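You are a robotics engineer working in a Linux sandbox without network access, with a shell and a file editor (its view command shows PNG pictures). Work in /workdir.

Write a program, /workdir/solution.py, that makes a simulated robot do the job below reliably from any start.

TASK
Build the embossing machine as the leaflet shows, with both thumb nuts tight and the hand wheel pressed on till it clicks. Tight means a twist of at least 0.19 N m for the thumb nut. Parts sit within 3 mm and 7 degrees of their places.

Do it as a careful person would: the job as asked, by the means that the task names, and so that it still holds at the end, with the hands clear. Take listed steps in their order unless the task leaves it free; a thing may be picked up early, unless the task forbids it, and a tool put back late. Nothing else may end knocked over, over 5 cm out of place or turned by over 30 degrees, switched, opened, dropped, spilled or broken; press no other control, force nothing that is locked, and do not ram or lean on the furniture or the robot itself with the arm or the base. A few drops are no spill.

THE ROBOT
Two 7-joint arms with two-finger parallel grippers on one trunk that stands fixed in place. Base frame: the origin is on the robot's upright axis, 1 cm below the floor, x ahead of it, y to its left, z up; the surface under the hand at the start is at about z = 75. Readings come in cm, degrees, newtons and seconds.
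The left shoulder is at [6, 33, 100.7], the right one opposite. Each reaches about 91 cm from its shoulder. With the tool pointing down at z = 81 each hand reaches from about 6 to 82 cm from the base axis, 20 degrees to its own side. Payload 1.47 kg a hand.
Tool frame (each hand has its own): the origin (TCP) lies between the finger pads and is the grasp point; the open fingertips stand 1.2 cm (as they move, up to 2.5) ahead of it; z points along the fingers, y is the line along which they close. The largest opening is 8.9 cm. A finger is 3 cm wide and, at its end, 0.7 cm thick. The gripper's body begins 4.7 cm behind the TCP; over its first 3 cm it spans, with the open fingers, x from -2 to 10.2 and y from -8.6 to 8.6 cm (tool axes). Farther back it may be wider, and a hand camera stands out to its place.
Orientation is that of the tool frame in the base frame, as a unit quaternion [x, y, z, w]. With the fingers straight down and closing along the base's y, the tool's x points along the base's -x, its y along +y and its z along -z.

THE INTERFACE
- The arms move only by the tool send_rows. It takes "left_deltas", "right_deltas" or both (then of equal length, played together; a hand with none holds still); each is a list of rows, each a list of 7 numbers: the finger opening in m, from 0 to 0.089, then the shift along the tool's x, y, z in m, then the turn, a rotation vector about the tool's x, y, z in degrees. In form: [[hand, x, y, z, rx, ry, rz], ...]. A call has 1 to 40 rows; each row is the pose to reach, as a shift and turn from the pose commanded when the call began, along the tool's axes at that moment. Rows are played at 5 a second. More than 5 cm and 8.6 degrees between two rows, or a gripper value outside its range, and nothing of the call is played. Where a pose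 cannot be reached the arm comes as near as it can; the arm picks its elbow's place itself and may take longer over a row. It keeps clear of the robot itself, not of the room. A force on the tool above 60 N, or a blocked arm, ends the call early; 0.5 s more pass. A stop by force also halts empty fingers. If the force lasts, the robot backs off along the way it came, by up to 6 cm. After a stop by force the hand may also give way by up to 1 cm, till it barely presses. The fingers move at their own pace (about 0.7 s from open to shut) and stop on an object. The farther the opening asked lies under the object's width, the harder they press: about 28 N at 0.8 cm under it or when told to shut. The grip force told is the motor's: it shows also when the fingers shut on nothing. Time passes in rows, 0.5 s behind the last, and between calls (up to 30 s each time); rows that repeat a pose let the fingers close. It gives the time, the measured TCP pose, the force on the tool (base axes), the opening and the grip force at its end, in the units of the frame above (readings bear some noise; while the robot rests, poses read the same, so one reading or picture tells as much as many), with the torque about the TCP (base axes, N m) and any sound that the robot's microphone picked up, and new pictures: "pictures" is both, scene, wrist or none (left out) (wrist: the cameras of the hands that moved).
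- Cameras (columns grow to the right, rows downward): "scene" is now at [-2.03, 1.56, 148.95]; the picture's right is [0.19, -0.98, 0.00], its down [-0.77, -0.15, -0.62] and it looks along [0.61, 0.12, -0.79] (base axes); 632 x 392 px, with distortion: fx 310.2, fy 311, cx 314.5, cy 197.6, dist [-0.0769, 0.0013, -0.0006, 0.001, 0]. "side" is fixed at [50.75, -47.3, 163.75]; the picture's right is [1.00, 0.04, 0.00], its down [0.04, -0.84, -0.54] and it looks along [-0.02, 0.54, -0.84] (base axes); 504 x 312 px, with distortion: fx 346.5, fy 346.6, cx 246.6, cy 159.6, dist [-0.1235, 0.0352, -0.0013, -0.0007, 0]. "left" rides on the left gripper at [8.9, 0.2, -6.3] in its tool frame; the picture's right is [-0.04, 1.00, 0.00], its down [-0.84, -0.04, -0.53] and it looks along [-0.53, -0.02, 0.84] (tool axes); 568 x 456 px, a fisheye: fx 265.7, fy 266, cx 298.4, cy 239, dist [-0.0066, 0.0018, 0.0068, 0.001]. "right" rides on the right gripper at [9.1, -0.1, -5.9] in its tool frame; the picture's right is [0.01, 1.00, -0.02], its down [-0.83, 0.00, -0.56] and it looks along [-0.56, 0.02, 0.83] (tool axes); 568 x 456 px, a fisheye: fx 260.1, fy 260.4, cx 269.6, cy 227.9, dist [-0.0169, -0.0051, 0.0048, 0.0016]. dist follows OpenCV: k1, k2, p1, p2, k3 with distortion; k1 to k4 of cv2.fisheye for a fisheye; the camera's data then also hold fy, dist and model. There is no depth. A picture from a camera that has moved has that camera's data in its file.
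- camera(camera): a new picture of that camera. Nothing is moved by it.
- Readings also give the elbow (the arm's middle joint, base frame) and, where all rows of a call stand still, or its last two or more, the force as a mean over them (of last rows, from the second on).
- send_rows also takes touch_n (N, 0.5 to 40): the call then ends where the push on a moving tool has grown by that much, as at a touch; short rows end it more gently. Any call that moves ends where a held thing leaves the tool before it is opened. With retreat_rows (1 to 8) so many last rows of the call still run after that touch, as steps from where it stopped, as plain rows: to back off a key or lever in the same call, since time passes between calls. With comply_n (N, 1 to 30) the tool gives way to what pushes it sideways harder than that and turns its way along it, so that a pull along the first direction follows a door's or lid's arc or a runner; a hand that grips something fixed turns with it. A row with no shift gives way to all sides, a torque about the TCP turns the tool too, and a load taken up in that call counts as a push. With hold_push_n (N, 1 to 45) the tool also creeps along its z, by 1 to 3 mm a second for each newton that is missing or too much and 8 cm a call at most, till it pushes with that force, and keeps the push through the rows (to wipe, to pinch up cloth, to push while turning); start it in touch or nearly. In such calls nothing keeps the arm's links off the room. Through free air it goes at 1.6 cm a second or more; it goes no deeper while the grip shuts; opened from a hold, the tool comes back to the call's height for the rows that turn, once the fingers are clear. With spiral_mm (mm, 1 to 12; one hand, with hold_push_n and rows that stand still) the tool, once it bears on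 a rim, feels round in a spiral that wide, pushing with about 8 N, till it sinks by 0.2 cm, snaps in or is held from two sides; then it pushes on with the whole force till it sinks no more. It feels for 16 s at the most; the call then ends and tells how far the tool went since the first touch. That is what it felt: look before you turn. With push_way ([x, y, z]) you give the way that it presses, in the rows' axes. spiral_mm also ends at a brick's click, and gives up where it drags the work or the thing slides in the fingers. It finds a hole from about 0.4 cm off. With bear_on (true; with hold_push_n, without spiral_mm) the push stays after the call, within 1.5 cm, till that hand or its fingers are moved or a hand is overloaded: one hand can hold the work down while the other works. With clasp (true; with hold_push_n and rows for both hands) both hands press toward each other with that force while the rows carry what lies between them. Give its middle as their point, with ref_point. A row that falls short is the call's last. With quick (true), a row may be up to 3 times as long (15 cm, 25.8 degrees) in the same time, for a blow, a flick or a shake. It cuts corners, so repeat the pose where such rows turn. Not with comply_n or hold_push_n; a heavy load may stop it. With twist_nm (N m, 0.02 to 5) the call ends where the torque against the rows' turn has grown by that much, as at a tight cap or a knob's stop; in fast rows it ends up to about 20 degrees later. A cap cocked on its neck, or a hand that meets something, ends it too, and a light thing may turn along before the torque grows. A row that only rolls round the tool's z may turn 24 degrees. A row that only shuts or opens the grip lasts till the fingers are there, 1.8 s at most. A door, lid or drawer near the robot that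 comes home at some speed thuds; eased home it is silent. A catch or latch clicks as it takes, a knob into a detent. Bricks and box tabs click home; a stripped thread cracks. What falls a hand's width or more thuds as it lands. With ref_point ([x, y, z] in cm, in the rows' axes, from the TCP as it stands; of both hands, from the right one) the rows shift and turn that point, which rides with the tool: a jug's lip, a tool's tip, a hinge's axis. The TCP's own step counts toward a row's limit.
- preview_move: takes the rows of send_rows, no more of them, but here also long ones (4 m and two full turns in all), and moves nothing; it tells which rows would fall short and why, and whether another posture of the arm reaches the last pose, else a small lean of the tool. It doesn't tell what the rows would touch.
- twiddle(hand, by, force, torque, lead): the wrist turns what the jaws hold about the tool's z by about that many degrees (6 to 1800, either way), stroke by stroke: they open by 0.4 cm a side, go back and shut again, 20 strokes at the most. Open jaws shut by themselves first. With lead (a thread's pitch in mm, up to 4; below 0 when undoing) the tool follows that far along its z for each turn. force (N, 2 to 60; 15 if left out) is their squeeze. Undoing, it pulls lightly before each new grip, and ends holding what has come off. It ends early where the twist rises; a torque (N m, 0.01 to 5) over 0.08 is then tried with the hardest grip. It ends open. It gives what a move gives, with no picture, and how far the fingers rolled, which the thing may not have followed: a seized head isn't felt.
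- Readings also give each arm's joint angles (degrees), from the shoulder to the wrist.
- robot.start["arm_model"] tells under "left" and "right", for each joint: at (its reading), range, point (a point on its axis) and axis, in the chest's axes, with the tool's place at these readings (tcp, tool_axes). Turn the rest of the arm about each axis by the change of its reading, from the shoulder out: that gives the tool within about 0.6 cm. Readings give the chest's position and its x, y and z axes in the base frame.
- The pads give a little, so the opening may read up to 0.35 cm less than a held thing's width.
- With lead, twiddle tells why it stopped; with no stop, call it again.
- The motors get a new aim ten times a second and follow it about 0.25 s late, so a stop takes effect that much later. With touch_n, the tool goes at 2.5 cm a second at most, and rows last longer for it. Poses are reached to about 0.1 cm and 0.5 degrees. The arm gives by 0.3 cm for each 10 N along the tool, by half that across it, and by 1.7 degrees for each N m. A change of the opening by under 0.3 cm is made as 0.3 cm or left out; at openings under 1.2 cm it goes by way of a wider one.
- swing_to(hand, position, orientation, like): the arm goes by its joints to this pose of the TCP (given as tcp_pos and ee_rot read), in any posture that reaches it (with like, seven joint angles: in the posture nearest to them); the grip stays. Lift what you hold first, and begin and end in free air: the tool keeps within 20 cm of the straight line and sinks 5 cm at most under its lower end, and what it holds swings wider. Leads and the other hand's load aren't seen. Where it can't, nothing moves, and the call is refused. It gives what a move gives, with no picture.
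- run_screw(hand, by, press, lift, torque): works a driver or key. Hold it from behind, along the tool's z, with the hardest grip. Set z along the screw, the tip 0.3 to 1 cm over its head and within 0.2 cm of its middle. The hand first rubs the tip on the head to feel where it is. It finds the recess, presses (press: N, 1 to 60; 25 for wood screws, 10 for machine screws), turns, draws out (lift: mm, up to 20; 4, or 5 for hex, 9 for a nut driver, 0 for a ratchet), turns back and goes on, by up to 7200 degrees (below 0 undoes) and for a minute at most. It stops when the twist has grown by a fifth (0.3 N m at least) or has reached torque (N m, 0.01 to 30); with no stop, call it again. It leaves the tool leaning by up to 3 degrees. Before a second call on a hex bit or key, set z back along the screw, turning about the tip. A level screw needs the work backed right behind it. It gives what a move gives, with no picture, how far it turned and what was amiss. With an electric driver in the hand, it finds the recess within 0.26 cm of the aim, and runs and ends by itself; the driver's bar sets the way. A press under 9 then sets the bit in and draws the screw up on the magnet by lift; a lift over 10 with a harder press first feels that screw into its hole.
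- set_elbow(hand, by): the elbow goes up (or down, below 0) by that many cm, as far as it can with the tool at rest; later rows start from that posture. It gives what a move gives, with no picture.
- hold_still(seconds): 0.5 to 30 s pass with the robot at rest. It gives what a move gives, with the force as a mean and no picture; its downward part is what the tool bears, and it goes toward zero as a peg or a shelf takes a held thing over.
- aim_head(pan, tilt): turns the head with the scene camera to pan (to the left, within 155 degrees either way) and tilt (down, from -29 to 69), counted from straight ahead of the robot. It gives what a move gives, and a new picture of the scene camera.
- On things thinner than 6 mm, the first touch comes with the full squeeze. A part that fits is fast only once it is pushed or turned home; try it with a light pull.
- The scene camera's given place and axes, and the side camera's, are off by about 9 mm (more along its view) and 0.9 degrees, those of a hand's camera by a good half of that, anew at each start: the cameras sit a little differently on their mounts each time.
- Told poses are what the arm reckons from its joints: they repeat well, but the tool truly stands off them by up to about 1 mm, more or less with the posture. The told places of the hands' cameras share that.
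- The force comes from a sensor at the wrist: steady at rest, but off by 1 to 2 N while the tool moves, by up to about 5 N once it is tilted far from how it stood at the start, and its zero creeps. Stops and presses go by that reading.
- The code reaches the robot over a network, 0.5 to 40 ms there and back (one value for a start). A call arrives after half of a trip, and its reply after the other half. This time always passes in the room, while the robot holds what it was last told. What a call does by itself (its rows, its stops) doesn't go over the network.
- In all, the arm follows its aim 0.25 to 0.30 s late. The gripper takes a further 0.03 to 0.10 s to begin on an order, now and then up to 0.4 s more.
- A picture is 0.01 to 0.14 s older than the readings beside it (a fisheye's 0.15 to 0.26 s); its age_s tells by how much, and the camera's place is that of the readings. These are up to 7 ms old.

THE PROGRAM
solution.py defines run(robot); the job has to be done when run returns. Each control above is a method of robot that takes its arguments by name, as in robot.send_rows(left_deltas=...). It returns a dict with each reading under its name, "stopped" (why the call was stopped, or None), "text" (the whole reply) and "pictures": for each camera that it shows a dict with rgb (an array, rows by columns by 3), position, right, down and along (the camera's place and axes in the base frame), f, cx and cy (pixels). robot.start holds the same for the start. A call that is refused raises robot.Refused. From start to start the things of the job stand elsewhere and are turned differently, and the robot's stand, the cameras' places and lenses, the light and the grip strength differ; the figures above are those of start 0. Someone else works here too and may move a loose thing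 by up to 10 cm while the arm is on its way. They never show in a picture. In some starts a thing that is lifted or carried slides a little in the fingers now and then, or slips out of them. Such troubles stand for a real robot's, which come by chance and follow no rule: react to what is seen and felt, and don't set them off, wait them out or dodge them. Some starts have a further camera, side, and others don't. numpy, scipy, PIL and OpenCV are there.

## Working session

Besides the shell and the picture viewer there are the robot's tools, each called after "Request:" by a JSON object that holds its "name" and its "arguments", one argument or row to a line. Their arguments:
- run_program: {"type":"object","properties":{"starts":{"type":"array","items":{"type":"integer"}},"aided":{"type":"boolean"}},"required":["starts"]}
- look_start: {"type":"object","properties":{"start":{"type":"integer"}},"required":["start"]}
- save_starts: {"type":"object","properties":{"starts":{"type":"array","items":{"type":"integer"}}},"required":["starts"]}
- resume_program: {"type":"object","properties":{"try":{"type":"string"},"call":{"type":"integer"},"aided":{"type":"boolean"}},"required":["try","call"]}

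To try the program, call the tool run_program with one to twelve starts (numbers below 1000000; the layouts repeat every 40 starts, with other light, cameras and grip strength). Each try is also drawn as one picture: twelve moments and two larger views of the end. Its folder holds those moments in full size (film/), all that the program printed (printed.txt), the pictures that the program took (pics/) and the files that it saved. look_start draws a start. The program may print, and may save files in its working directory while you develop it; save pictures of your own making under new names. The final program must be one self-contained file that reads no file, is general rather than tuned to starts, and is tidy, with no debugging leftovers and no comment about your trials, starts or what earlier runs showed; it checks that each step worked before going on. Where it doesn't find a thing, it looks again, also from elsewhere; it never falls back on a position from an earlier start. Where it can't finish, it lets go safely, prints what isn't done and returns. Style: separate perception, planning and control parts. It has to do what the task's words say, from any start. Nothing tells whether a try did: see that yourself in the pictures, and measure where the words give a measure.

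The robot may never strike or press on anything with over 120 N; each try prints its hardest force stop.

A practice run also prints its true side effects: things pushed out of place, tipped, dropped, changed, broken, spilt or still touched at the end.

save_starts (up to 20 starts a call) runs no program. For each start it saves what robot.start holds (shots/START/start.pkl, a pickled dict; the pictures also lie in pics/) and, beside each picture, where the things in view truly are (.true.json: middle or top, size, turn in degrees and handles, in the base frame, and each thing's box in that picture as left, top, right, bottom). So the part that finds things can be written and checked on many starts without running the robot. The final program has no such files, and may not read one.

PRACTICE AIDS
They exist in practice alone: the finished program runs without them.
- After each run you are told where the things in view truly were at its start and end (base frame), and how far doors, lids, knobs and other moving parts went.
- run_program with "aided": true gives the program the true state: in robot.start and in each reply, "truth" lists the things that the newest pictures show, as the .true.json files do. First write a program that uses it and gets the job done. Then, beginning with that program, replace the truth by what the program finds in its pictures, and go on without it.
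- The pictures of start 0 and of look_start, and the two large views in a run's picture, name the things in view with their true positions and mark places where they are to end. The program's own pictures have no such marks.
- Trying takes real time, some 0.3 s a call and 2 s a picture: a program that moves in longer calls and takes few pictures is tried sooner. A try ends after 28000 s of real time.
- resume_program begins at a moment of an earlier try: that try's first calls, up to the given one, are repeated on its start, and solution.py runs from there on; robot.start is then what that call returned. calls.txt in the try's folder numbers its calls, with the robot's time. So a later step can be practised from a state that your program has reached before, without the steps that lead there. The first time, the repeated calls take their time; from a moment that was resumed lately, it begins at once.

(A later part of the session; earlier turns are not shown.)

```bash
cd /workdir && cat src/i_job.py
```

```text
# =====================================================================================================
# Control: taking parts and putting them down
# =====================================================================================================

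TOUCH, PUSH, RELIEF, PULL, DRAG = 4.0, 6.0, 8.0, 12.0, 28.0
HEAVIEST_ROLLER, HEAVIEST_FITTING = 4.2, 2.4


class Handler:
    """Takes loose parts, puts them down, and slides the frame."""

    def __init__(self, bench):
        self.bench, self.world = bench, bench.world
        self.planner = Planner(self.world, {side: arm.reach for side, arm in bench.arms.items()})
        self.taken_from = None

    def sight_frame(self, views):
        """Fits the frame to the views anew, farther off if it is not clear near its known place. Returns whether they show it."""
        frame, support = refit_frame(self.world, views, self.world.frame.pose)
        note('frame', round(support, 2), to_step(inv(self.world.frame.pose) @ frame.pose), off_truth(frame))
        if support < FRAME_CLEAR:
            moved, merit = find_moved_frame(self.world, views)
            note('frame moved?', round(merit, 2), to_step(inv(self.world.frame.pose) @ moved.pose), off_truth(moved))
            if merit > support + 0.1:
                frame, support = moved, merit
        if support > FRAME_SEEN:
            self.world.frame = frame
        return support > FRAME_SEEN

    def find_frame(self, arm):
        world = self.world
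        frame, support = find_moved_frame(world, self.bench.views_of(arm, world.frame.middle, (24, 24), 25, 14.0))
        note('frame wide', round(support, 2), to_step(inv(world.frame.pose) @ frame.pose), off_truth(frame))
        if support < 0.8 * FRAME_SEEN:
            raise Trouble("the frame is not to be seen")
        world.frame = frame

    def sight(self, arm, part, views, refit=refit_part):
        """The part as the views show it. One that is no longer there is looked for later."""
        world = self.world
        if part is world.frame:
            if not self.sight_frame(views):
                self.find_frame(arm)
            if gap(part.pose, world.frame.pose)[0] > 1:
                raise Trouble("the frame has been moved")
            return world.frame
        self.bench.review_neighbours(part, views)
        world.loose.remove(part)
        seen, merit = refit(part, views, world)
        note('sight', part.kind, round(merit, 2), to_step(inv(part.pose) @ seen.pose), off_truth(seen))
        if world.covered(part):
            seen = part
        elif merit < 0.8 * PART_SEEN or has_left(seen, views, world.things()):
            self.bench.lose(part.kind, part.middle)
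            raise Trouble(f"the {part.kind} is not where it was")
        world.loose.append(seen)
        return seen

    def inspect(self, arm, part):
        """The part seen from close by, and the views of it."""
        views = self.bench.views_of(arm, part.middle, [14 + part.radius] * 2, 25, screens=self.world.things(but=part))
        return self.sight(arm, part, views, review_part), views

    def close_on(self, arm, part, plan, views):
        """Brings the open fingers round the part and shuts them. Returns the part as last seen, and the free hand's force."""
        tool = part.pose @ plan.grasp.hold
        arm.grip = plan.opening
        self.bench.go(arm, [backed_off(tool, part), tool])
        part = self.sight(arm, part, views + [arm.look()])
        tool = part.pose @ plan.grasp.hold
        if gap(arm.pose, backed_off(tool, part))[0] > 2:
            self.bench.go(arm, [backed_off(tool, part), tool])
        idle = arm.force
        for pace in (0.4, 0.15):
            if not arm.follow([backed_off(tool, part), tool @ shift(z=-0.3)], pace=pace, touch_n=TOUCH, rest=2)["stopped"]:
                arm.move(tool, pace=0.15, touch_n=TOUCH, rest=2)
            if gap(arm.pose, tool)[0] < 0.3 or norm(arm.force - idle) > TOUCH / 2:
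                break
        self.world.failed_grips.append(tool)
        if gap(arm.pose, tool)[0] > 0.3:
            arm.move(backed_off(arm.pose, part), pace=1.0)
            raise Trouble(f"the fingers met something on their way to the {part.kind}")
        if not arm.shut_on(plan.grasp.width):
            self.let_go(arm, part, plan.opening)
            raise Trouble(f"the fingers missed the {part.kind}")
        self.world.failed_grips.pop()
        return part, idle

    def pick(self, part, plan, views):
        arm = self.bench.arms[plan.side]
        part, idle = self.close_on(arm, part, plan, views)
        self.world.loose.remove(part)
        self.taken_from = part.middle
        arm.load = part.at(inv(plan.grasp.carried))
        arm.load_width = arm.opening - SPAN_PER_DEGREE * gap(plan.grasp.hold, plan.grasp.carried)[1]
        way = [pose @ inv(part.pose) @ arm.pose for pose in way_out(part)]
        start, stopped = arm.pose, arm.follow(way, pace=0.5, touch_n=PULL, rest=2)["stopped"]
        self.check_hold(arm)
        note('weight', part.kind, round((idle - arm.force)[2], 2))
        if stopped or (idle - arm.force)[2] > (HEAVIEST_ROLLER if part.kind.endswith("roller") else HEAVIEST_FITTING):
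            arm.move(start, pace=0.3, touch_n=PULL, rest=1)
            self.world.failed_grips.append(start)
            self.world.loose.append(arm.held)
            self.let_go(arm, part, plan.opening)
            raise Trouble(f"the {part.kind} is caught")
        return arm

    def holds(self, arm):
        """Whether the hand still has a load. One that it has lost is looked for later."""
        if arm.load and arm.opening < arm.load_width - 0.4:
            self.bench.lose(arm.load.kind, arm.pose[:3, 3], self.taken_from)
            arm.load = None
        return arm.load is not None

    def check_hold(self, arm):
        if not self.holds(arm):
            raise Trouble("the part slipped out of the fingers")

    def sight_load(self, arm):
        """Sees how the part sits in the fingers. Returns the view, and whether it shows the part."""
        self.check_hold(arm)
        view = arm.look()
        load, support = refit_load(arm.load, [view], self.world.things())
        note('load', round(support, 2), to_step(inv(arm.load.pose) @ load.pose), off_truth(load.at(arm.pose @ load.pose)))
        if support > LOAD_SEEN:
            arm.load = load
            view.riders[-1] = arm.held
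        return view, support > LOAD_SEEN

    def let_go(self, arm, part, opening=None):
        arm.set_grip(opening or arm.opening + 0.8)
        arm.load = None
        arm.move(backed_off(arm.pose, part), pace=0.7, rest=1)

    def put_down(self, arm, goal):
        tool = goal @ inv(arm.load.pose)
        self.bench.go(arm, [shift(z=2.0) @ tool, tool])
        self.sight_load(arm)
        if gap(tool, goal @ inv(arm.load.pose))[1] < 15:
            tool = goal @ inv(arm.load.pose)
        arm.follow([shift(z=1.0) @ tool, shift(z=-0.8) @ tool], pace=0.15, touch_n=TOUCH)
        part = laid_flat(arm.held, arm.load.at(goal).probes[:, 2].min())
        self.world.loose.append(part)
        self.let_go(arm, part)

    def free_hands(self):
        """Puts down what the hands still hold: on a free spot, or else on what is right below."""
        for arm in self.bench.arms.values():
            if self.holds(arm):
                goal = self.planner.aside(arm.side, arm.held, inv(arm.load.pose), arm.load_width)
                if goal is not None:
                    self.put_down(arm, goal)
                else:
                    arm.move(shift(z=self.world.table - arm.pose[2, 3]) @ arm.pose, pace=0.3, touch_n=TOUCH)
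                    self.world.loose.append(arm.held)
                    self.let_go(arm, arm.held)

    def fetch(self, seat):
        """Takes a part for the seat in a grasp in which it can go in. Returns the arm, and the part's place."""
        bench, planner = self.bench, self.planner
        for _ in range(5):
            bench.search(seat.kind)
            part, plan = planner.next_part(seat)
            part, views = self.inspect(bench.arms[plan.side] if plan else bench.nearest_arm(part.middle), part)
            if plan := planner.to_seat(part, seat):
                return self.pick(part, plan, views), seat.poses[plan.goal]
            move = None
            if planner.can_take(part):
                move = planner.to_better_place(part, seat)
            elif other := planner.in_the_way(part):
                shunned, (part, views) = part.middle, self.inspect(bench.nearest_arm(other.middle), other)
                move = planner.to_spots(part, planner.free_spots(part, shunned))
            if not move:
                break
            self.put_down(self.pick(part, move[0], views), move[1])
        raise Trouble(f"there is no way to take the {seat.name} to its place")

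    def relieve(self, arm, idle):
        """Pulls up until the hand bears a good part of the machine's weight. Returns by how much the arm has given."""
        strain = 0.0
        while strain < 0.9 and (idle - arm.force)[2] < RELIEF:
            arm.move(shift(z=0.2) @ arm.pose, rest=3)
            strain += 0.2
        note('relief', strain, arm.force)
        return strain

    def slide_frame(self, goal):
        world, plan = self.world, self.planner.frame_slide(goal)
        if plan:
            arm = self.bench.arms[plan.side]
            frame, idle = self.close_on(arm, world.frame, plan, [])
            hold = inv(frame.pose) @ arm.pose
            # Pushed by its handle with all its weight on the table, the machine would tip and jam.
            strain = self.relieve(arm, idle) if norm(hold[:2, 3]) < 3 else 0.0
            way = [between(frame.pose, goal, share) @ hold for share in np.linspace(0, 1, 11)]
            arm.follow(way + [way[-1], shift(z=-strain) @ way[-1]], pace=0.5, spin=2.5, touch_n=DRAG, rest=2)
            reached = arm.pose @ inv(hold)
            world.frame = frame.at(shift(*reached[:2, 3], world.table) @ turn("z", heading(reached)))
            self.let_go(arm, frame, plan.opening)
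            if not self.sight_frame(self.bench.views_of(arm, world.frame.middle, [20], 30)):
                self.find_frame(arm)


# =====================================================================================================
# Control: fitting the parts
# =====================================================================================================

# Twists of a nut, in N m: when it meets the bridge, when it is safely over the 0.19 asked for, and the one aimed at.
SNUG, TIGHT, WELL_TIGHT = 0.12, 0.23, 0.32
# A finger could jam between a nut and the bridge's handle, so they keep within these angles past the handle.
STROKE_START, STROKE_END = 41, 135
HOLD_DOWN, HARDEST_PRESS = (9.0, 12.0, 15.0), 50.0
LIKELY, SURELY = 0.25, 0.4
IN_SEAT, ON_STUD = 0.45, 1.2


def nudges(kind):
    """The shifts and the turn by which a part is tried aside, the likeliest first. A platform's place is least sure."""
    steps = grid(0.48, 0.12, (0, -1.5, 1.5))[::-1]
    weights = (1.0, 0.55, 0.09) if kind == "platform" else (1.0, 1.05, 1.0)
    return steps[np.argsort(norm(steps * weights, axis=1), kind="stable")[:21]]


class Builder(Handler):
    """Fits the parts, one after the other."""

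    def __init__(self, bench):
        super().__init__(bench)
        self.open_seats = leaflet_seats(self.world.scale)
        self.tried_place, self.felt = None, False

    def station_frame(self, seat):
        """Slides the frame to where the arms reach the seat; up to the last nut one place serves for all."""
        count = max(1, sum(other.kind not in ("platform", "wheel") for other in self.open_seats))
        due, later = self.open_seats[:count], self.open_seats[count:]
        if seat.kind in ("long roller", "wheel") or self.planner.station_cost(self.world.frame.pose[None], [seat])[0] > 2.0:
            goal = self.planner.station(due, later)
            if goal is not None:
                self.slide_frame(goal)

    def tool_for(self, arm, place, offset=(0, 0, 0)):
        """The tool's pose that brings its load to a place in the frame."""
        return self.world.frame.pose @ shift(*offset) @ place @ inv(arm.load.pose)

    def shortfall(self, arm, place):
        """Where the held part is against its place, in the frame's axes."""
        return (inv(self.world.frame.pose) @ arm.held.pose)[:3, 3] - place[:3, 3]

    def line_up(self, arm, seat, place):
        """Carries the part to the start of its way in, and corrects its pose by the hand's camera."""
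        views, known, searched = [], self.world.frame, False
        for looks in range(8):
            hover, home = self.tool_for(arm, place, seat.way[0]), self.tool_for(arm, place)
            if self.planner.room(home, arm.load_width, self.world.things()) < -0.1:
                raise Trouble("the part has shifted too far in the fingers")
            distance, angle = gap(arm.pose, hover)
            if distance > 7 or angle > 25 or not looks:
                self.bench.go(arm, [shift(z=2.5 if arm.reach.slack(shift(z=2.5) @ hover) > 1 else 0.5) @ hover, hover, home])
            else:
                arm.move(hover, pace=1.0, rest=2)
                if distance < 0.1 + 0.03 * looks and angle < 1.2 + 0.2 * looks:
                    return
            view, load_seen = self.sight_load(arm)
            if looks and not load_seen:
                raise Trouble("the part is not seen in the fingers")
            # A platform hides most of the frame, so what was seen of it before counts as well.
            views = (views[-1:] if seat.kind == "platform" else []) + [view]
            if not self.sight_frame(views) and not searched:
                views, searched = [], True
                self.find_frame(arm)
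            if seat.kind == "platform" and near(known.pose, self.world.frame.pose, 0.4, 2.5):
                self.world.frame = known.at(between(known.pose, self.world.frame.pose, 0.5))
        raise Trouble("the part can't be lined up")

    def lower(self, arm, seat, place):
        """Lowers the part until it bears; where it catches on the way, tries again a little aside."""
        way = np.vstack([seat.way, (0, 0, -0.5)])
        height, leeway = way[0, 2], self.world.scale * (1.0 if seat.kind == "nut" else 0.33)
        for x, y, yaw in nudges(seat.kind):
            if x or y or yaw:
                arm.move(shift(z=0.4) @ arm.pose, pace=0.3, rest=1)
                height = self.shortfall(arm, place)[2]
            here = [np.interp(-height, -way[:, 2], column) for column in way.T]
            offsets = np.vstack([here, way[way[:, 2] < height]]) + (x, y, 0)
            start, *onward = (self.tool_for(arm, place @ turn("z", yaw), offset) for offset in offsets)
            arm.move(start, pace=0.2, rest=2)
            arm.follow(onward, pace=0.18, touch_n=PUSH, rest=1)
            note('lower', f'({x:g}, {y:g}' + (f', {yaw:g})' if yaw else ')'), self.shortfall(arm, place))
            self.check_hold(arm)
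            if self.shortfall(arm, place)[2] < leeway:
                return True
        self.withdraw(arm, seat, place)
        return False

    def withdraw(self, arm, seat, place):
        """Draws a part that did not go in straight back."""
        outward = np.eye(3)[seat.way[0].argmax()]
        distance = (seat.way[0] - self.shortfall(arm, place)) @ outward
        if arm.move(shift(*self.world.frame.pose[:3, :3] @ outward * distance) @ arm.pose, pace=0.4, touch_n=PULL, rest=1)["stopped"]:
            self.check_hold(arm)
            self.let_go(arm, arm.held)
            raise Trouble(f"the {seat.name} does not come out again")

    # ----- the thumb nuts

    def past_handle(self, tool):
        """How far, within half a turn, the fingers at the nut have rolled past the bridge's handle."""
        x, y = self.world.frame.pose[:2, :2] @ (STUD - HANDLE)
        return (np.degrees(np.arctan2(y, x)) - heading(tool) - 90) % 180

    def round_nut(self, yaw):
        """The tool's pose, with that heading, in which the fingertips stand round the nut's top once it is down."""
        nut = self.world.fitted[-1]
        return shift(*nut.pose[:3, 3]) @ shift(z=1.02 + finger_tip(NUT_WIDTH * nut.scale)) @ turn("z", yaw + 180) @ TOOL_DOWN

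    def grip_nut(self, arm):
        """Winds the open fingers back by whole flats and grips the nut. Returns what the twist read before they shut."""
        arm.roll(-NUT_FLAT * ((self.past_handle(arm.pose) - STROKE_START) // NUT_FLAT), 22)
        tool, idle = self.round_nut(heading(arm.pose)), arm.twist
        arm.move(tool, pace=0.4, touch_n=TOUCH, rest=2)
        if gap(arm.pose, tool)[0] > 0.15:
            arm.move(tool, pace=0.2, touch_n=TOUCH, rest=2)
        idle = (idle + arm.twist) / 2
        if gap(arm.pose, tool)[0] > 0.3 or not arm.shut_on(NUT_WIDTH * self.world.scale):
            raise Trouble("the fingers missed the nut")
        return idle

    def release_nut(self, arm):
        arm.set_grip(NUT_WIDTH * self.world.scale + 0.8)

    def run_down(self, arm):
        """Turns the nut stroke by stroke until a light twist stops the wrist."""
        for _ in range(60):
            self.grip_nut(arm)
            start = arm.pose
            reply = arm.roll(STROKE_END - self.past_handle(start), 18, hold_push_n=3.0, twist_nm=SNUG)
            stopped = "torque" in (reply["stopped"] or "") and start[2, 3] - arm.pose[2, 3] < 0.6
            note('stroke', round(self.past_handle(start)), round(self.past_handle(arm.pose)), to_step(inv(start) @ arm.pose)[:3], arm.joints[[2, 6]], arm.opening, arm.force, stopped)
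            self.release_nut(arm)
            if stopped:
                return
        raise Trouble("the nut does not come down")

    def twist_on(self, arm, push):
        """Turns the nut on in small steps while the twist grows, pressing down so that the frame does not turn along.

        Returns the greatest twist that two steps in a row have shown.
        """
        self.sight_frame([arm.look()])
        idle = self.grip_nut(arm)
        height, twists, held = arm.pose[2, 3], [0.0], [0.0]
        while self.past_handle(arm.pose) < STROKE_END - 3 and max(held) < WELL_TIGHT:
            arm.roll(2.5, 2.5, wait=0 if twists[1:] else 4, hold_push_n=push)
            if height - arm.pose[2, 3] > 0.6:
                break
            twists.append(arm.twist - idle)
            held.append(np.mean(twists[-2:]))
            if max(held) >= SNUG and len(held) - np.argmax(held) > 5:
                break
        note('twist', push, round(idle, 2), np.array(twists[1:]), round(self.past_handle(arm.pose)), round(height - arm.pose[2, 3], 2), arm.opening)
        self.release_nut(arm)
        return max(held)

    def turn_down(self, arm):
        """Runs the nut down and tightens it."""
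        for _ in range(3):
            self.run_down(arm)
            twist = 0.0
            for push, enough in zip(HOLD_DOWN, np.linspace(WELL_TIGHT, TIGHT, len(HOLD_DOWN))):
                twist = max(twist, self.twist_on(arm, push))
                if twist >= enough:
                    print(f"The nut is tightened to {twist:.2f} N m.")
                    return
                if twist < SNUG:
                    break
        raise Trouble("the nut does not tighten")

    def fasten(self, seat):
        """Screws down the nut that sits on its stud."""
        def effort(arm, way):
            return arm.reach.posture(way)[1] + np.dot(gap(arm.pose, way[0]), (0.05, 0.003))

        world, ways = self.world, []
        for flat in range(0, 360, NUT_FLAT):
            tool = self.round_nut(heading(world.fitted[-1].pose) + flat)
            if 0 <= (past := self.past_handle(tool) - STROKE_START) < NUT_FLAT:
                ways.append([shift(z=2.2) @ tool] + [tool @ turn("z", roll - past) for roll in (0, 60, 120)])
        arm, way = min(itertools.product(self.bench.arms.values(), ways), key=lambda pair: effort(*pair))
        self.release_nut(arm)
        self.bench.go(arm, way)
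        try:
            self.turn_down(arm)
        finally:
            self.release_nut(arm)
            arm.move(shift(z=way[0][2, 3] + 1.0 - arm.pose[2, 3]) @ arm.pose, pace=0.7, rest=1)
        self.sight_frame([arm.look()])
        self.tried_place = shift(*seat.poses[0][:3, 3]) @ turn("z", heading(arm.pose) - heading(world.frame.pose))

    # ----- the hand wheel

    def slide_on(self, arm, seat, place):
        """Slides the wheel onto its shaft as far as its catch."""
        for y, z, _ in nudges(seat.kind):
            depth = min(self.shortfall(arm, place)[0] + 0.4, seat.way[0, 0])
            arm.move(self.tool_for(arm, place, (depth, y, z)), pace=0.2, rest=2)
            arm.move(self.tool_for(arm, place, (-0.6, y, z)), pace=0.1, touch_n=PUSH, rest=1)
            note('slide on', f'({y:g}, {z:g})', self.shortfall(arm, place))
            self.check_hold(arm)
            if self.shortfall(arm, place)[0] < 0.8:
                return True
        return False

    def squeeze(self, arm, brace):
        """Presses both hands toward each other along the shaft until the wheel clicks, and eases off again."""
        def step(distance):
            link.call("send_rows", **{
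                f"{hand.side}_deltas": hand.rows([shift(*sense * share * distance * along) @ hand.pose for share in (0.5, 1, 1, 1)])
                for hand, sense in ((arm, -1), (brace, 1))})

        link, along, steps = self.bench.link, self.world.frame.pose[:3, 0], 0
        idle = arm.force @ along
        while not link.clicked and steps < 25 and arm.force @ along - idle < HARDEST_PRESS:
            step(0.1)
            steps += 1
            note('squeeze', arm.force @ self.world.frame.pose[:3, :3], carry(inv(self.world.frame.pose), [arm.held.pose[:3, 3], brace.pose[:3, 3]]).ravel(), link.reply.get("heard"))
        for _ in range(steps):
            if arm.force @ along - idle > 2.0:
                step(-0.1)
        return link.clicked

    def press_on(self, arm, seat, place):
        """Presses the wheel onto the lower roller's shaft, while the other hand backs the shaft's far end."""
        bench, brace, scale = self.bench, self.bench.other(arm), self.world.scale
        clear, close = (self.world.frame.pose @ bracing(scale, distance) for distance in (1.5, 0.15))
        brace.grip = SHUT
        bench.parked.discard(brace)
        bench.travel(brace, [clear, close])
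        brace.move(close, pace=0.15, touch_n=3.0, rest=1)
        bench.link.clicked = False
        clicked = self.slide_on(arm, seat, place) and self.squeeze(arm, brace)
        brace.move(clear @ inv(close) @ brace.pose, pace=0.5)
        if not clicked:
            self.withdraw(arm, seat, place)
        return clicked

    # ----- one step of the leaflet

    def insert(self, arm, seat, place):
        if seat.kind == "wheel":
            return self.press_on(arm, seat, place)
        return self.lower(arm, seat, place)

    def fit(self, seat):
        """Brings a part into its seat and lets go of it."""
        self.station_frame(seat)
        arm, place = self.fetch(seat)
        self.tried_place, self.felt = place, False
        for _ in range(2):
            self.line_up(arm, seat, place)
            checkpoint(self, seat.name + ' hover', arm.side, place)
            if self.insert(arm, seat, place):
                self.felt = True
                self.let_go(arm, arm.held)
                return
        raise Trouble(f"the {seat.name} does not go in")

    def sits(self, seat, leeway):
        """Looks whether a part sits in the seat, and takes note of it. One that was felt to go in may show less clearly."""
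        bench, world = self.bench, self.world
        world.built.pop(seat.name, None)
        part = Body(seat.kind, self.tried_place, world.scale)
        target, way_in = carry(world.frame.pose, part.middle), np.diag(seat.way[0])[seat.way[0].argmax()]
        arm = min(bench.arms.values(), key=lambda hand: norm(hand.pose[:3, 3] - target))
        views = [arm.look()] if self.felt and norm(arm.pose[:3, 3] - target) < 10 else []
        for thorough in ((False, True) if views else (True,)):
            if thorough:
                views += bench.views_of(arm, target, [14 + part.radius] * 2, 30)
            if not self.sight_frame(views) and thorough:
                self.find_frame(arm)
            due = part.at(world.frame.pose @ part.pose)
            seen, merit = find_seated(due, world.frame.pose[:3, :3] @ way_in, views, [world.frame] + world.fitted)
            note('sits', round(merit, 2), (seen.middle - due.middle) @ world.frame.pose[:3, :3], to_step(inv(due.pose) @ seen.pose)[3:], off_truth(due))
            if merit > (LIKELY if self.felt else SURELY):
                world.loose = [other for other in world.loose if not overlap(seen, other)]
                if norm(seen.middle - due.middle) < leeway and tilt(inv(due.pose) @ seen.pose) < (8 if part.radius < 3 else 5):
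                    world.built[seat.name] = part
                    return True
                if thorough:
                    world.loose.append(seen)
        if self.felt:
            bench.lose(seat.kind, target)
        return False

    def complete(self, seat):
        """Does one step of the leaflet, going on from wherever an earlier attempt ended."""
        checkpoint(self, seat.name)
        self.free_hands()
        leeway = ON_STUD if seat.kind == "nut" else IN_SEAT
        unpressed = seat.kind == "wheel" and not self.felt
        if self.tried_place is None or not self.sits(seat, 0.0 if unpressed else leeway):
            self.fit(seat)
            if not self.sits(seat, leeway):
                raise Trouble("the part is not seen in its seat")
        if seat.kind == "nut":
            self.fasten(seat)
            if not self.sits(seat, IN_SEAT):
                raise Trouble("the nut is not seen down on the bridge")

    def draw_back(self):
        """Slides the machine away from the table's edge, if it stands too near it."""
        for _ in range(2):
            goal = self.planner.station([], [])
            if goal is not None:
                self.slide_frame(goal)

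    def build(self):
        persist = self.bench.link.persist
        while self.open_seats and persist(self.open_seats[0].name, lambda: self.complete(self.open_seats[0]), 12):
            self.open_seats, self.tried_place = self.open_seats[1:], None
            self.world.keep_loose({seat.kind for seat in self.open_seats})
        persist("letting go", self.free_hands, 3)
        checkpoint(self, 'built')
        persist("drawing the machine back", self.draw_back, 2)


def run(robot):
    bench, undone = Bench(robot), leaflet_seats(1.0)
    if bench.link.persist("looking at the table", bench.survey, 3):
        builder = Builder(bench)
        builder.build()
        undone = builder.open_seats
    for arm in bench.arms.values():
        bench.link.persist("clearing the hands", lambda: bench.park(arm), 3)
    print("Not done: " + ", ".join(seat.name for seat in undone) if undone else "The machine is built.")
```

View /workdir/runs/055_start111/film.png

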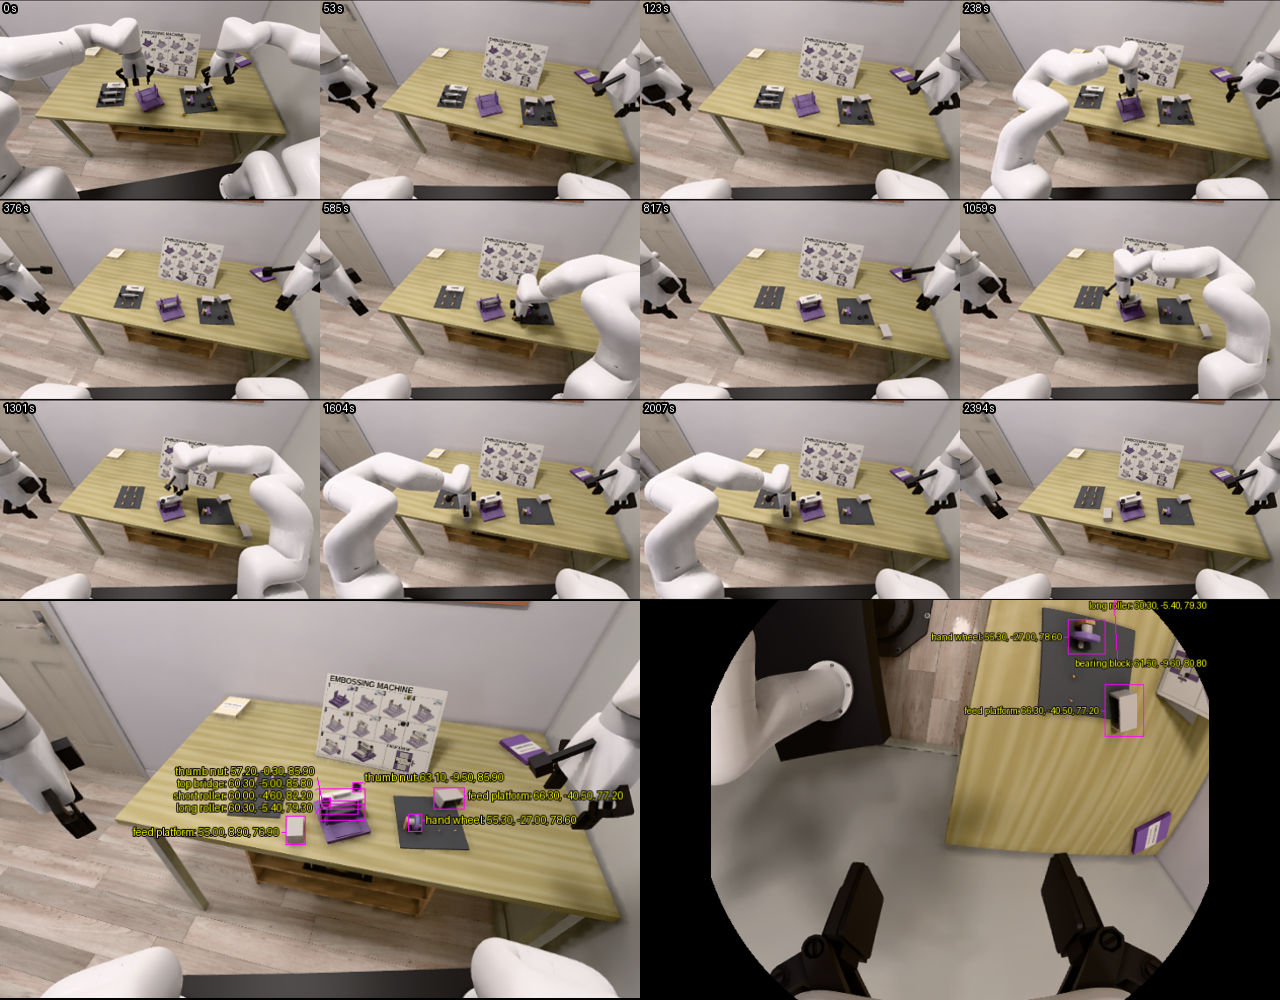

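```bash
cd /workdir && cat src/e_reach.py src/h_bench.py && cat dev/build.sh dev/final.sh dev/go.sh dev/resume.sh dev/lg.sh
```

```text
# =====================================================================================================
# Planning: what the arms can reach, and by which way
# =====================================================================================================

TOOL_DOWN = turn("y", 180)
SHUT, WIDE_OPEN = 0.6, 8.9
CAMERA = np.array([9.0, 0.0, -6.1])
# A way lists the tool's poses in three legs, and gives the posture in which the crossing ends.
Way = namedtuple("Way", "rise crossing descent posture")


class Reach:
    """The kinematics of one arm. The third joint, which swivels the elbow, is chosen; the others follow."""

    SWIVELS = (0, 20, -20, 40, -40, 60, -60)
    SOLVED = [0, 1, 3, 4, 5, 6]

    def __init__(self, model, chest):
        self.home = np.array(model["at"])
        self.limits = np.array(model["range"])
        self.points = carry(chest, model["point"])
        self.axes = unit(np.array(model["axis"]) @ chest[:3, :3].T)
        tool = shift(*model["tcp"])
        tool[:3, :3] = Rotation.from_matrix(np.array(model["tool_axes"]).T).as_matrix()
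        self.tool = chest @ tool
        self.shoulder, elbow, wrist = self.points[[0, 3, 5]]
        self.length = norm(elbow - self.shoulder) + norm(wrist - elbow)
        wrist = carry(inv(self.tool), wrist)
        self.wrist_aside, self.wrist_behind = np.hypot(*wrist[:2]), -wrist[2]
        self.roll_sense = np.sign(self.axes[6] @ self.tool[:3, 2])

    def slack(self, pose):
        """How much shorter than the stretched arm the way from shoulder to wrist is."""
        shoulder = (self.shoulder - pose[..., :3, 3])[..., None, :] @ pose[..., :3, :3]
        x, y, z = np.moveaxis(shoulder[..., 0, :], -1, 0)
        return self.length - np.hypot(np.hypot(x, y) - self.wrist_aside, z + self.wrist_behind)

    def bearing(self, point):
        return np.degrees(np.arctan2(point[1] - self.shoulder[1], point[0] - self.shoulder[0]))

    def _chain(self, joints):
        """Tool poses and Jacobians for rows of joint angles."""
        count = len(joints)
        total, origins, axes = np.tile(np.eye(4), (count, 1, 1)), [], []
        for point, axis, angle in zip(self.points, self.axes, np.radians(joints - self.home).T):
            origins.append(total[:, :3, :3] @ point + total[:, :3, 3])
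            axes.append(total[:, :3, :3] @ axis)
            link = np.tile(np.eye(4), (count, 1, 1))
            link[:, :3, :3] = Rotation.from_rotvec(angle[:, None] * axis).as_matrix()
            link[:, :3, 3] = point - link[:, :3, :3] @ point
            total = total @ link
        total, origins, axes = total @ self.tool, np.stack(origins, 1), np.stack(axes, 1)
        return total, np.concatenate([np.cross(axes, total[:, None, :3, 3] - origins), 20 * axes], 2).swapaxes(1, 2)

    def poses(self, joints):
        return self._chain(np.atleast_2d(joints))[0]

    def solve(self, targets, seeds):
        """Joint angles near the seeds for the target poses, and whether each was reached."""
        joints = np.array(seeds, float)
        for _ in range(25):
            poses, jacobians = self._chain(joints)
            off = Rotation.from_matrix(targets[..., :3, :3] @ poses[:, :3, :3].swapaxes(1, 2)).as_rotvec()
            miss = np.hstack([targets[..., :3, 3] - poses[:, :3, 3], 20 * off])
            reached = norm(miss, axis=1) < 0.05
            if reached.all():
                break
            slope = jacobians[:, :, self.SOLVED]
            step = np.linalg.solve(slope.swapaxes(1, 2) @ slope + 0.3 * np.eye(6), slope.swapaxes(1, 2) @ miss[..., None])
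            step = np.degrees(step[..., 0])
            joints[:, self.SOLVED] += step / np.maximum(1, abs(step).max(1, keepdims=True) / 25)
        return joints, reached

    def strain(self, joints):
        """How awkward postures are; infinite near a joint's limit."""
        room = np.minimum(joints - self.limits[:, 0], self.limits[:, 1] - joints).min(1)
        cost = (abs(joints[:, 2]) / 40 + (np.maximum(0, 30 - room) / 14) ** 2
                + (np.maximum(0, 25 - joints[:, 5]) / 12) ** 2 + (np.maximum(0, 55 - joints[:, 3]) / 15) ** 2)
        return np.where((room > 9) & (joints[:, 3] > 33) & (joints[:, 5] > 5), cost, np.inf)

    def posture(self, poses):
        """The least awkward joint angles at the first pose from which the arm can go on through the others."""
        bearing = self.bearing(carry(poses[0], (0, 0, -self.wrist_behind)))
        seeds = np.array([(bearing * self.axes[0, 2] - 0.7 * s, 40, s, 85, 0, 70, 0) for s in self.SWIVELS])
        seeds[:, 6] = [heading(inv(pose) @ poses[0]) * self.roll_sense for pose in self.poses(seeds)]
        first, reached = self.solve(poses[0], seeds)
        joints = first = wrap(first)
        cost = np.where(reached, self.strain(first), np.inf)
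        for pose in poses[1:]:
            if np.isfinite(cost).any():
                joints, reached = self.solve(pose, joints)
                cost = np.maximum(cost, np.where(reached, self.strain(joints), np.inf))
        return first[cost.argmin()], cost.min()

    def drawn_in(self, pose):
        """The pose drawn toward the shoulder as far as reaching it needs."""
        inward = unit(np.r_[(self.shoulder - pose[:3, 3])[:2], 0])
        for _ in range(60):
            if self.slack(pose) < 1.5:
                pose = shift(*0.5 * inward) @ pose
        return pose


def hand_at(pose, opening):
    return Body("hand", pose, shape=hand_shape(round(opening, 1)))


def clearance(movers, obstacles, floor=-np.inf, enough=3.0):
    """The least distance of the movers from the obstacles and the floor, up to what is enough."""
    least = enough
    for mover in movers:
        probes = mover.probes
        least = min(least, probes[:, 2].min() - floor)
        for obstacle in obstacles:
            if norm(mover.middle - obstacle.middle) > mover.radius + obstacle.radius + enough:
                continue
            close = probes[norm(probes - obstacle.middle, axis=1) < obstacle.radius + max(least, 0) + 3]
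            distances = obstacle.distance(close) if len(close) else np.array([np.inf])
            if distances.min() < max(least, 0) + 3:
                least = min(least, distances.min(), mover.distance(obstacle.probes).min())
    return least


def spare_room(way, ends):
    """By how much a way keeps more clearance than it should; near its ends less will do. Both list poses with their clearance."""
    return min(free - min(2.9, *(min(own, 0.7 * own) + 0.15 * gap(pose, end)[0] - 0.05 for end, own in ends)) for pose, free in way)


def plan_rise(reach, pose, joints, level, room):
    """A pose at the level, with its posture, to which the tool can rise: straight up, or else aslant and leaning."""
    options, own = [], room(pose)
    strays = np.random.default_rng(0).normal(size=(40, 6)) * (2.5, 2.5, 0, 10, 10, 0)
    for stray in [np.zeros(6), *strays]:
        above = reach.drawn_in(shift(*stray[:2], level - pose[2, 3]) @ pose @ from_step(stray * (0, 0, 0, 1, 1, 1)))
        postures, reached = reach.solve(above, [joints])
        count = int(gap(pose, above)[0] / 1.5) + 2
        least = min(room(between(pose, above, (k + 1) / count)) for k in range(count))
        options.append(((above, postures[0]), least - 5 * (not reached[0])))
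        if options[-1][1] > min(0.7 * own, own, 0.8):
            break
    return best_few(options)[0]


def plan_way(reach, start, goal, room, lowest):
    """The way between two poses, each given with its posture, as near the lowest level as room(pose), the clearance, allows.

    Returns None where every way would run into something.
    """
    def leg(a, a_joints, b, b_joints):
        shares = np.linspace(0, 1, int(max(abs(b_joints - a_joints).max() / 6, gap(a, b)[0] / 2)) + 1 + (a is not b))
        poses = reach.poses(a_joints + shares[:, None] * (b_joints - a_joints))
        return [pose @ between(inv(poses[0]) @ a, inv(poses[-1]) @ b, share) for pose, share in zip(poses[1:], shares[1:])]

    options, ends = [], [(pose, room(pose)) for pose, _ in (start, goal)]
    for level in max(lowest, min(pose[2, 3] for pose, _ in ends)) + np.array([0, 4, 8, 12, 16, 20, 25]):
        first, last = (plan_rise(reach, *stop, level, room) if level > stop[0][2, 3] + 1 else stop for stop in (start, goal))
        way = Way(leg(*start, *first), leg(*first, *last), leg(*last, *goal), last[1])
        rooms = [(pose, room(pose)) for pose in way.rise + way.crossing + way.descent]
        spare, least = spare_room(rooms, ends), min(free for _, free in rooms)
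        if spare >= 0:
            return way
        options.append(((way, least), min(least, 0.8) + 0.2 * spare))
    way, least = best_few(options)[0]
    note('tight way', round(least, 2), round(ends[0][1], 2), round(ends[1][1], 2))
    return way if least > min(0.0, *(free for _, free in ends)) - 0.15 else None


def hidden(target, eye, screens):
    """The share of a small patch round the target that the screens hide from the eye."""
    patch = target + grid(0.8, 0.8)
    return np.mean(np.any([screen.blocks(patch, eye) for screen in screens if norm(screen.middle - target) < screen.radius + 6], axis=0))


def plan_view(reach, joints, target, room, distance, slant, earlier, screens):
    """A tool pose from which the hand's camera sees the target.

    The line of sight is to be about so long and so slanted, unlike those from the earlier eyes, and clear of the screens.
    """
    bearing, options = reach.bearing(target), []
    for spin, lean, aside, farther in itertools.product(range(30, 331, 30), (-15, 0, 15, 30, 45), (5, 18, 32), (0, 3, 7)):
        axes = turn("z", bearing) @ turn("y", -lean) @ turn("z", spin) @ TOOL_DOWN
        sight = (axes @ turn("y", -aside))[:3, 2]
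        pose = shift(*(target - (distance + farther) * sight)) @ axes @ shift(*-CAMERA)
        alike = max([sight @ unit(target - eye) for eye in earlier], default=0.0)
        cost = (abs(np.degrees(np.arccos(-sight[2])) - slant) / 10 + abs(lean) / 15 + farther / 3 + abs(aside - 22) / 25
                + abs(spin - 180 + reach.roll_sense * joints[6]) / 150 + max(0.0, 40 - np.degrees(np.arccos(min(alike, 1.0)))) / 8)
        if reach.slack(pose) > 1.0:
            options.append((cost + 8 * hidden(target, carry(pose, CAMERA), screens), pose))
    best, least = None, np.inf
    for cost, pose in sorted(options, key=lambda option: option[0]):
        if cost < least and room(pose) > 2.0 and (strain := reach.posture([pose])[1]) < min(3, least - cost):
            best, least = pose, cost + strain
    return best


# =====================================================================================================
# Control: moving about the table and looking at it
# =====================================================================================================

TOLD_TABLE = 74.5
KIT = {"bridge": 1, "short roller": 2, "platform": 2, "wheel": 1, "block": 4, "nut": 2}


class Bench:
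    """Both arms at the table, with what is known of it. One arm works while the other waits aside."""

    def __init__(self, robot):
        self.link = Link(robot)
        self.arms = {side: Arm(self.link, side) for side in ("left", "right")}
        self.world, self.parked = None, set()
        self.trails, self.astray = {}, []

    def other(self, arm):
        return self.arms["left" if arm.side == "right" else "right"]

    def nearest_arm(self, point):
        return min(self.arms.values(), key=lambda arm: norm(point - arm.reach.shoulder))

    def room(self, arm, headroom=0.0):
        """The clearance of the hand and its load, as a function of its pose."""
        other, opening = self.other(arm), max(arm.grip, arm.opening)
        things = [hand_at(other.pose, other.opening)] + (self.world.things() if self.world else [])
        floor = headroom + (self.world.table if self.world else TOLD_TABLE)
        loads = [arm.load] if arm.load else []
        return lambda pose: clearance([hand_at(pose, opening)] + [load.at(pose @ load.pose) for load in loads], things, floor)

    def travel(self, arm, poses, headroom=0.0):
        """Goes to the first of the poses, in a posture from which the others can be reached."""
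        posture, strain = arm.reach.posture(poses)
        if not np.isfinite(strain):
            posture, strain = arm.reach.posture(poses[:1])
        if not np.isfinite(strain):
            raise Trouble(f"the {arm.side} arm does not reach")
        arm.travel(poses[0], posture, self.room(arm, headroom), (self.world.table if self.world else TOLD_TABLE) + 10)

    def park(self, arm):
        if arm not in self.parked:
            place = np.array([32, 42 * np.sign(arm.reach.shoulder[1]), 112])
            yaw = arm.reach.bearing(place) + 180 - arm.reach.roll_sense * np.clip(arm.joints[6], -120, 120)
            self.travel(arm, [shift(*place) @ turn("z", yaw) @ TOOL_DOWN], 0 if self.world else 13)
            self.parked.add(arm)

    def go(self, arm, poses, headroom=0.0):
        self.park(self.other(arm))
        self.parked.discard(arm)
        self.travel(arm, poses, headroom)

    def views_by(self, arm, target, distances, slant, headroom=4.0, earlier=(), screens=()):
        """Pictures of the target from different sides, one for each distance from which the hand can look."""
        views = []
        for distance in distances:
            pose = plan_view(arm.reach, arm.joints, target, self.room(arm, headroom), distance, slant,
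                             [view.eye for view in list(earlier) + views], screens)
            if pose is not None:
                self.go(arm, [pose], headroom)
                views.append(arm.look())
        return views

    def views_of(self, arm, *request, screens=()):
        """Such pictures by this hand, wide open, or else by the other."""
        for hand in (arm, self.other(arm)):
            if not hand.load:
                hand.grip = WIDE_OPEN
            if views := self.views_by(hand, *request, screens=screens):
                return views
        raise Trouble("the hands find no place to look from")

    def scene_view(self, pan):
        for arm in self.arms.values():
            self.park(arm)
        return View(self.link.call("aim_head", pan=float(pan), tilt=47.0)["pictures"]["scene"])

    def survey(self):
        """Finds the frame, the leaflet, the boards and the parts."""
        for pan in (0, 25, -25):
            scene = self.scene_view(pan)
            frame, merit = find_frame_roughly(scene, TOLD_TABLE)
            if merit > FRAME_SEEN:
                break
        else:
            raise Trouble("the frame is not to be seen")
        # Until the leaflet is found, the hands keep off the room behind the frame.
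        world = self.world = World(frame, Body("leaflet", shift(23) @ shift(*frame.pose[:3, 3]) @ turn("z", -90)))
        frame_views = self.calibrate_hands()
        for pan in np.degrees(np.arctan2(*world.frame.pose[1::-1, 3])) + np.array([0, 12, -12]):
            scene = self.scene_view(pan)
            align_scene(scene, world.frame)
            world.leaflet = find_leaflet([scene] + frame_views, world.frame)[0]
            boards, merit = find_boards(scene, world.frame)
            note('boards', round(merit, 2))
            if merit > BOARD_SEEN:
                world.boards, world.loose, world.edge = boards, [], find_table_edge(scene, boards + [world.frame])
                if self.survey_board(1) and self.survey_board(0):
                    return
        raise Trouble("the boards with the parts are not to be seen")

    def survey_board(self, n):
        """Looks at a board from close by and finds the parts round it. Returns whether the board is there."""
        world, board = self.world, self.world.boards[n]
        views = self.views_of(self.nearest_arm(board.middle), board.pose[:3, 3], (24, 24, 24), 18, 6.0)
        world.boards[n], merit = refit_board(board, views, [world.frame])
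        note('board', round(merit, 2))
        if merit <= BOARD_SEEN:
            return False
        kinds = [kind for kind in KIT if (kind in ROLLER_BOARD_KINDS) == (board.kind == "roller board")]
        for kind in kinds:
            self.register(kind, views, board.pose[:3, 3], 9 if kind == "short roller" else 20)
        for kind in filter(self.missing, kinds):
            self.look_round(kind, board.middle)
        return True

    def calibrate_hands(self):
        """Looks at the frame with both hands. They keep well above it until it has been measured once."""
        views_by_hand = []
        for arm in self.arms.values():
            views_by_hand.append(views := [])
            for distance, headroom, arm.grip in ((26, 13, WIDE_OPEN), (23, 13, WIDE_OPEN), (18, 6, 4.0)):
                if headroom < STUD_TOP and len(views_by_hand) == 1:
                    self.measure_frame(views_by_hand)
                views += self.views_by(arm, self.world.frame.pose[:3, 3] + (0, 0, 4), [distance], 30, headroom, views)
        self.measure_frame(views_by_hand)
        for arm, views in zip(self.arms.values(), views_by_hand):
            arm.mount_error = views[0].mount_error
        return sum(views_by_hand, [])

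    def measure_frame(self, views_by_hand):
        """Finds the frame's place, the kit's scale and the table's height, and corrects the views for the cameras' mounts."""
        if not all(views_by_hand):
            raise Trouble("a hand finds no place to look from")
        for views in views_by_hand:
            mount_error = mount_from_pads(views)
            for view in views:
                view.correct(mount_error)
        frame, support = calibrate(find_frame_near(self.world.frame, views_by_hand[0]), views_by_hand)
        note('measured', round(support, 2), round(frame.scale, 3), off_truth(frame))
        if support < FRAME_CLEAR:
            raise Trouble("the frame could not be measured")
        self.world.frame, self.world.table = frame, frame.pose[2, 3]

    def missing(self, kind):
        kind = search_kind(kind)
        return KIT[kind] - sum(search_kind(part.kind) == kind for part in self.world.loose + self.world.fitted)

    def register(self, kind, views, centre, extent):
        """Takes note of the missing parts of a kind that the views show round the centre."""
        world, count = self.world, self.missing(kind)
        fits = find_parts(search_kind(kind), RESTS[kind][:1], count, views, centre, extent, world)
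        if len(RESTS[kind]) > 1 and sum(merit > PART_SEEN * (1.4 if part.radius < 3 else 1) for part, merit in fits) < count:
            fits = find_parts(kind, RESTS[kind], count, views, centre, extent, world)
        note('found', kind, [(round(float(m), 2), round(tilt(b.pose)), b.middle.round(1).tolist()) for b, m in fits])
        found = [part for part, merit in fits if merit > PART_SEEN * (0.6 if world.covered(part) else 1)]
        world.loose += told_apart(found, views, world) if kind.endswith("roller") else found

    def lose(self, kind, *places):
        """Takes note that a part has gone astray near these places."""
        self.trails[kind] = list(places) + self.trails.get(kind, [])[:4]
        self.astray += [(kind, place) for place in places]

    def look_round(self, kind, place, slant=25, extent=15, screens=()):
        place = np.r_[place[:2], self.world.table + 1.0]
        try:
            self.register(kind, self.views_of(self.nearest_arm(place), place, (22, 22, 22), slant, 5.0, screens=screens), place, extent)
        except Trouble as trouble:
            print(f"looking for the {kind}: {trouble}")

    def review_neighbours(self, part, views):
        """Looks for the loose parts round this one that the views show to have been moved, the largest first."""
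        world = self.world
        neighbours = [other for other in world.loose if 0 < norm(other.middle - part.middle) < other.radius + 10]
        for other in sorted(neighbours, key=lambda other: -other.radius):
            if has_left(other, views, world.things(but=other)):
                note('left its place', other.kind, off_truth(other))
                world.loose.remove(other)
                self.trails[other.kind] = [other.middle]
                self.look_round(other.kind, other.middle)

    def search(self, kind):
        """Looks for the parts that went astray; then, until one of this kind is known, under the platforms and all over the table."""
        world = self.world
        while self.astray:
            lost, place = self.astray.pop(0)
            if self.missing(lost):
                self.look_round(lost, place)
        places = self.trails.get(kind, []) + [world.boards[kind not in ROLLER_BOARD_KINDS].middle, world.frame.middle]
        further = [place for place in places[0] + grid(90, 18) + (9, 9, 0)
                   if world.inside_edge(place) > -4 and norm((place - self.nearest_arm(place).reach.shoulder)[:2]) < 80]
        looks = [(place,) for place in places + sorted(further, key=lambda place: norm(place - places[0]))[:10]]
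        if kind in ("block", "nut"):
            looks[len(places):len(places)] = [(part.middle, 60, 5, [part]) for part in world.loose if part.kind == "platform"]
        for look in looks:
            if not any(part.kind == kind for part in world.loose):
                self.look_round(kind, *look)
        if not any(part.kind == kind for part in world.loose):
            raise Trouble(f"no {kind} is to be seen")


#!/bin/bash
cd /workdir; cat src/[a-j]_*.py dev/log.py "$@" > solution.py; python -m pyflakes solution.py 2>/dev/null; python -c "import solution"
#!/bin/bash
cd /workdir; cat src/[a-j]_*.py | grep -vE "^\s*(note|checkpoint)\(" > solution.py; python -c "import solution"; python dev/lint.py solution.py | grep -v "unused local"; grep -nE "off_truth|note\(|checkpoint|truth" solution.py; wc -l solution.py
#!/bin/bash
# dev/go.sh script [args]: run a dev script on top of src
export OMP_NUM_THREADS=1 OPENBLAS_NUM_THREADS=1; cd /workdir; s=$1; shift; t=/tmp/go_$$.py
cat src/[a-j]_*.py dev/viz.py $s > $t; python $t "$@"; r=$?; cp $t /tmp/go_last.py; rm $t; exit $r
#!/bin/bash
# dev/resume.sh run call script : build a solution.py that restores the state and runs script's go(builder, *extra)
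cd /workdir; python - "$1" "$2" > /tmp/restore.py <<'P'
import sys,base64,zlib
d=base64.b64encode(zlib.compress(open(f'runs/{sys.argv[1]}/state_{sys.argv[2]}.pkl','rb').read()))
print(f'''
def run(robot):
    import base64, zlib
    d = _pk.loads(zlib.decompress(base64.b64decode({d!r}))); _N[0] = {sys.argv[2]} + 1
    robot.start.update(robot.hold_still(seconds=0.5)); robot.start['arm_model'] = d['model']
    bench = Bench(robot); w = bench.world = World(Body(*d['frame']), Body(*d['leaflet']))
    w.boards = [Body(*x) for x in d['boards']]; w.loose = [Body(*x) for x in d['loose']]; w.built = {{k: Body(*x) for k, x in d['built'].items()}}; w.edge = d['edge']; w.table = d['table']
    for s, a in d['arms'].items():
        bench.arms[s].__dict__.update(a); bench.arms[s].load = a['load'] and Body(*a['load'])
    bench.parked = {{bench.arms[s] for s in d['parked']}}
    B = Builder(bench); B.taken_from = w.frame.middle; B.open_seats = [s for s in B.open_seats if s.name not in w.built or s.name == d['name']]
    go(B, *d['extra'])
''')
P
dev/build.sh /tmp/restore.py $3
#!/bin/bash
# dev/lg.sh run from to [regex] [width]
awk -v a=$2 -v b=$3 '/^#/{n=substr($1,2)+0} n>=a && n<=b' /workdir/runs/$1/log.txt | grep -E "${4:-.}" | sed -E 's/  */ /g; s/ t=[0-9.None]*//; s/send_rows //; s/n=0 \{.camera[^}]*\} //; s/\[.taken.\]//; s/ M=\[[^]]*\]//; s/: the force on the tool changed by as much as was asked.*/ touch/; s/; the commanded.*//; s/ \{\}//; s/true-est/e/' | cut -c1-${5:-200}
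```

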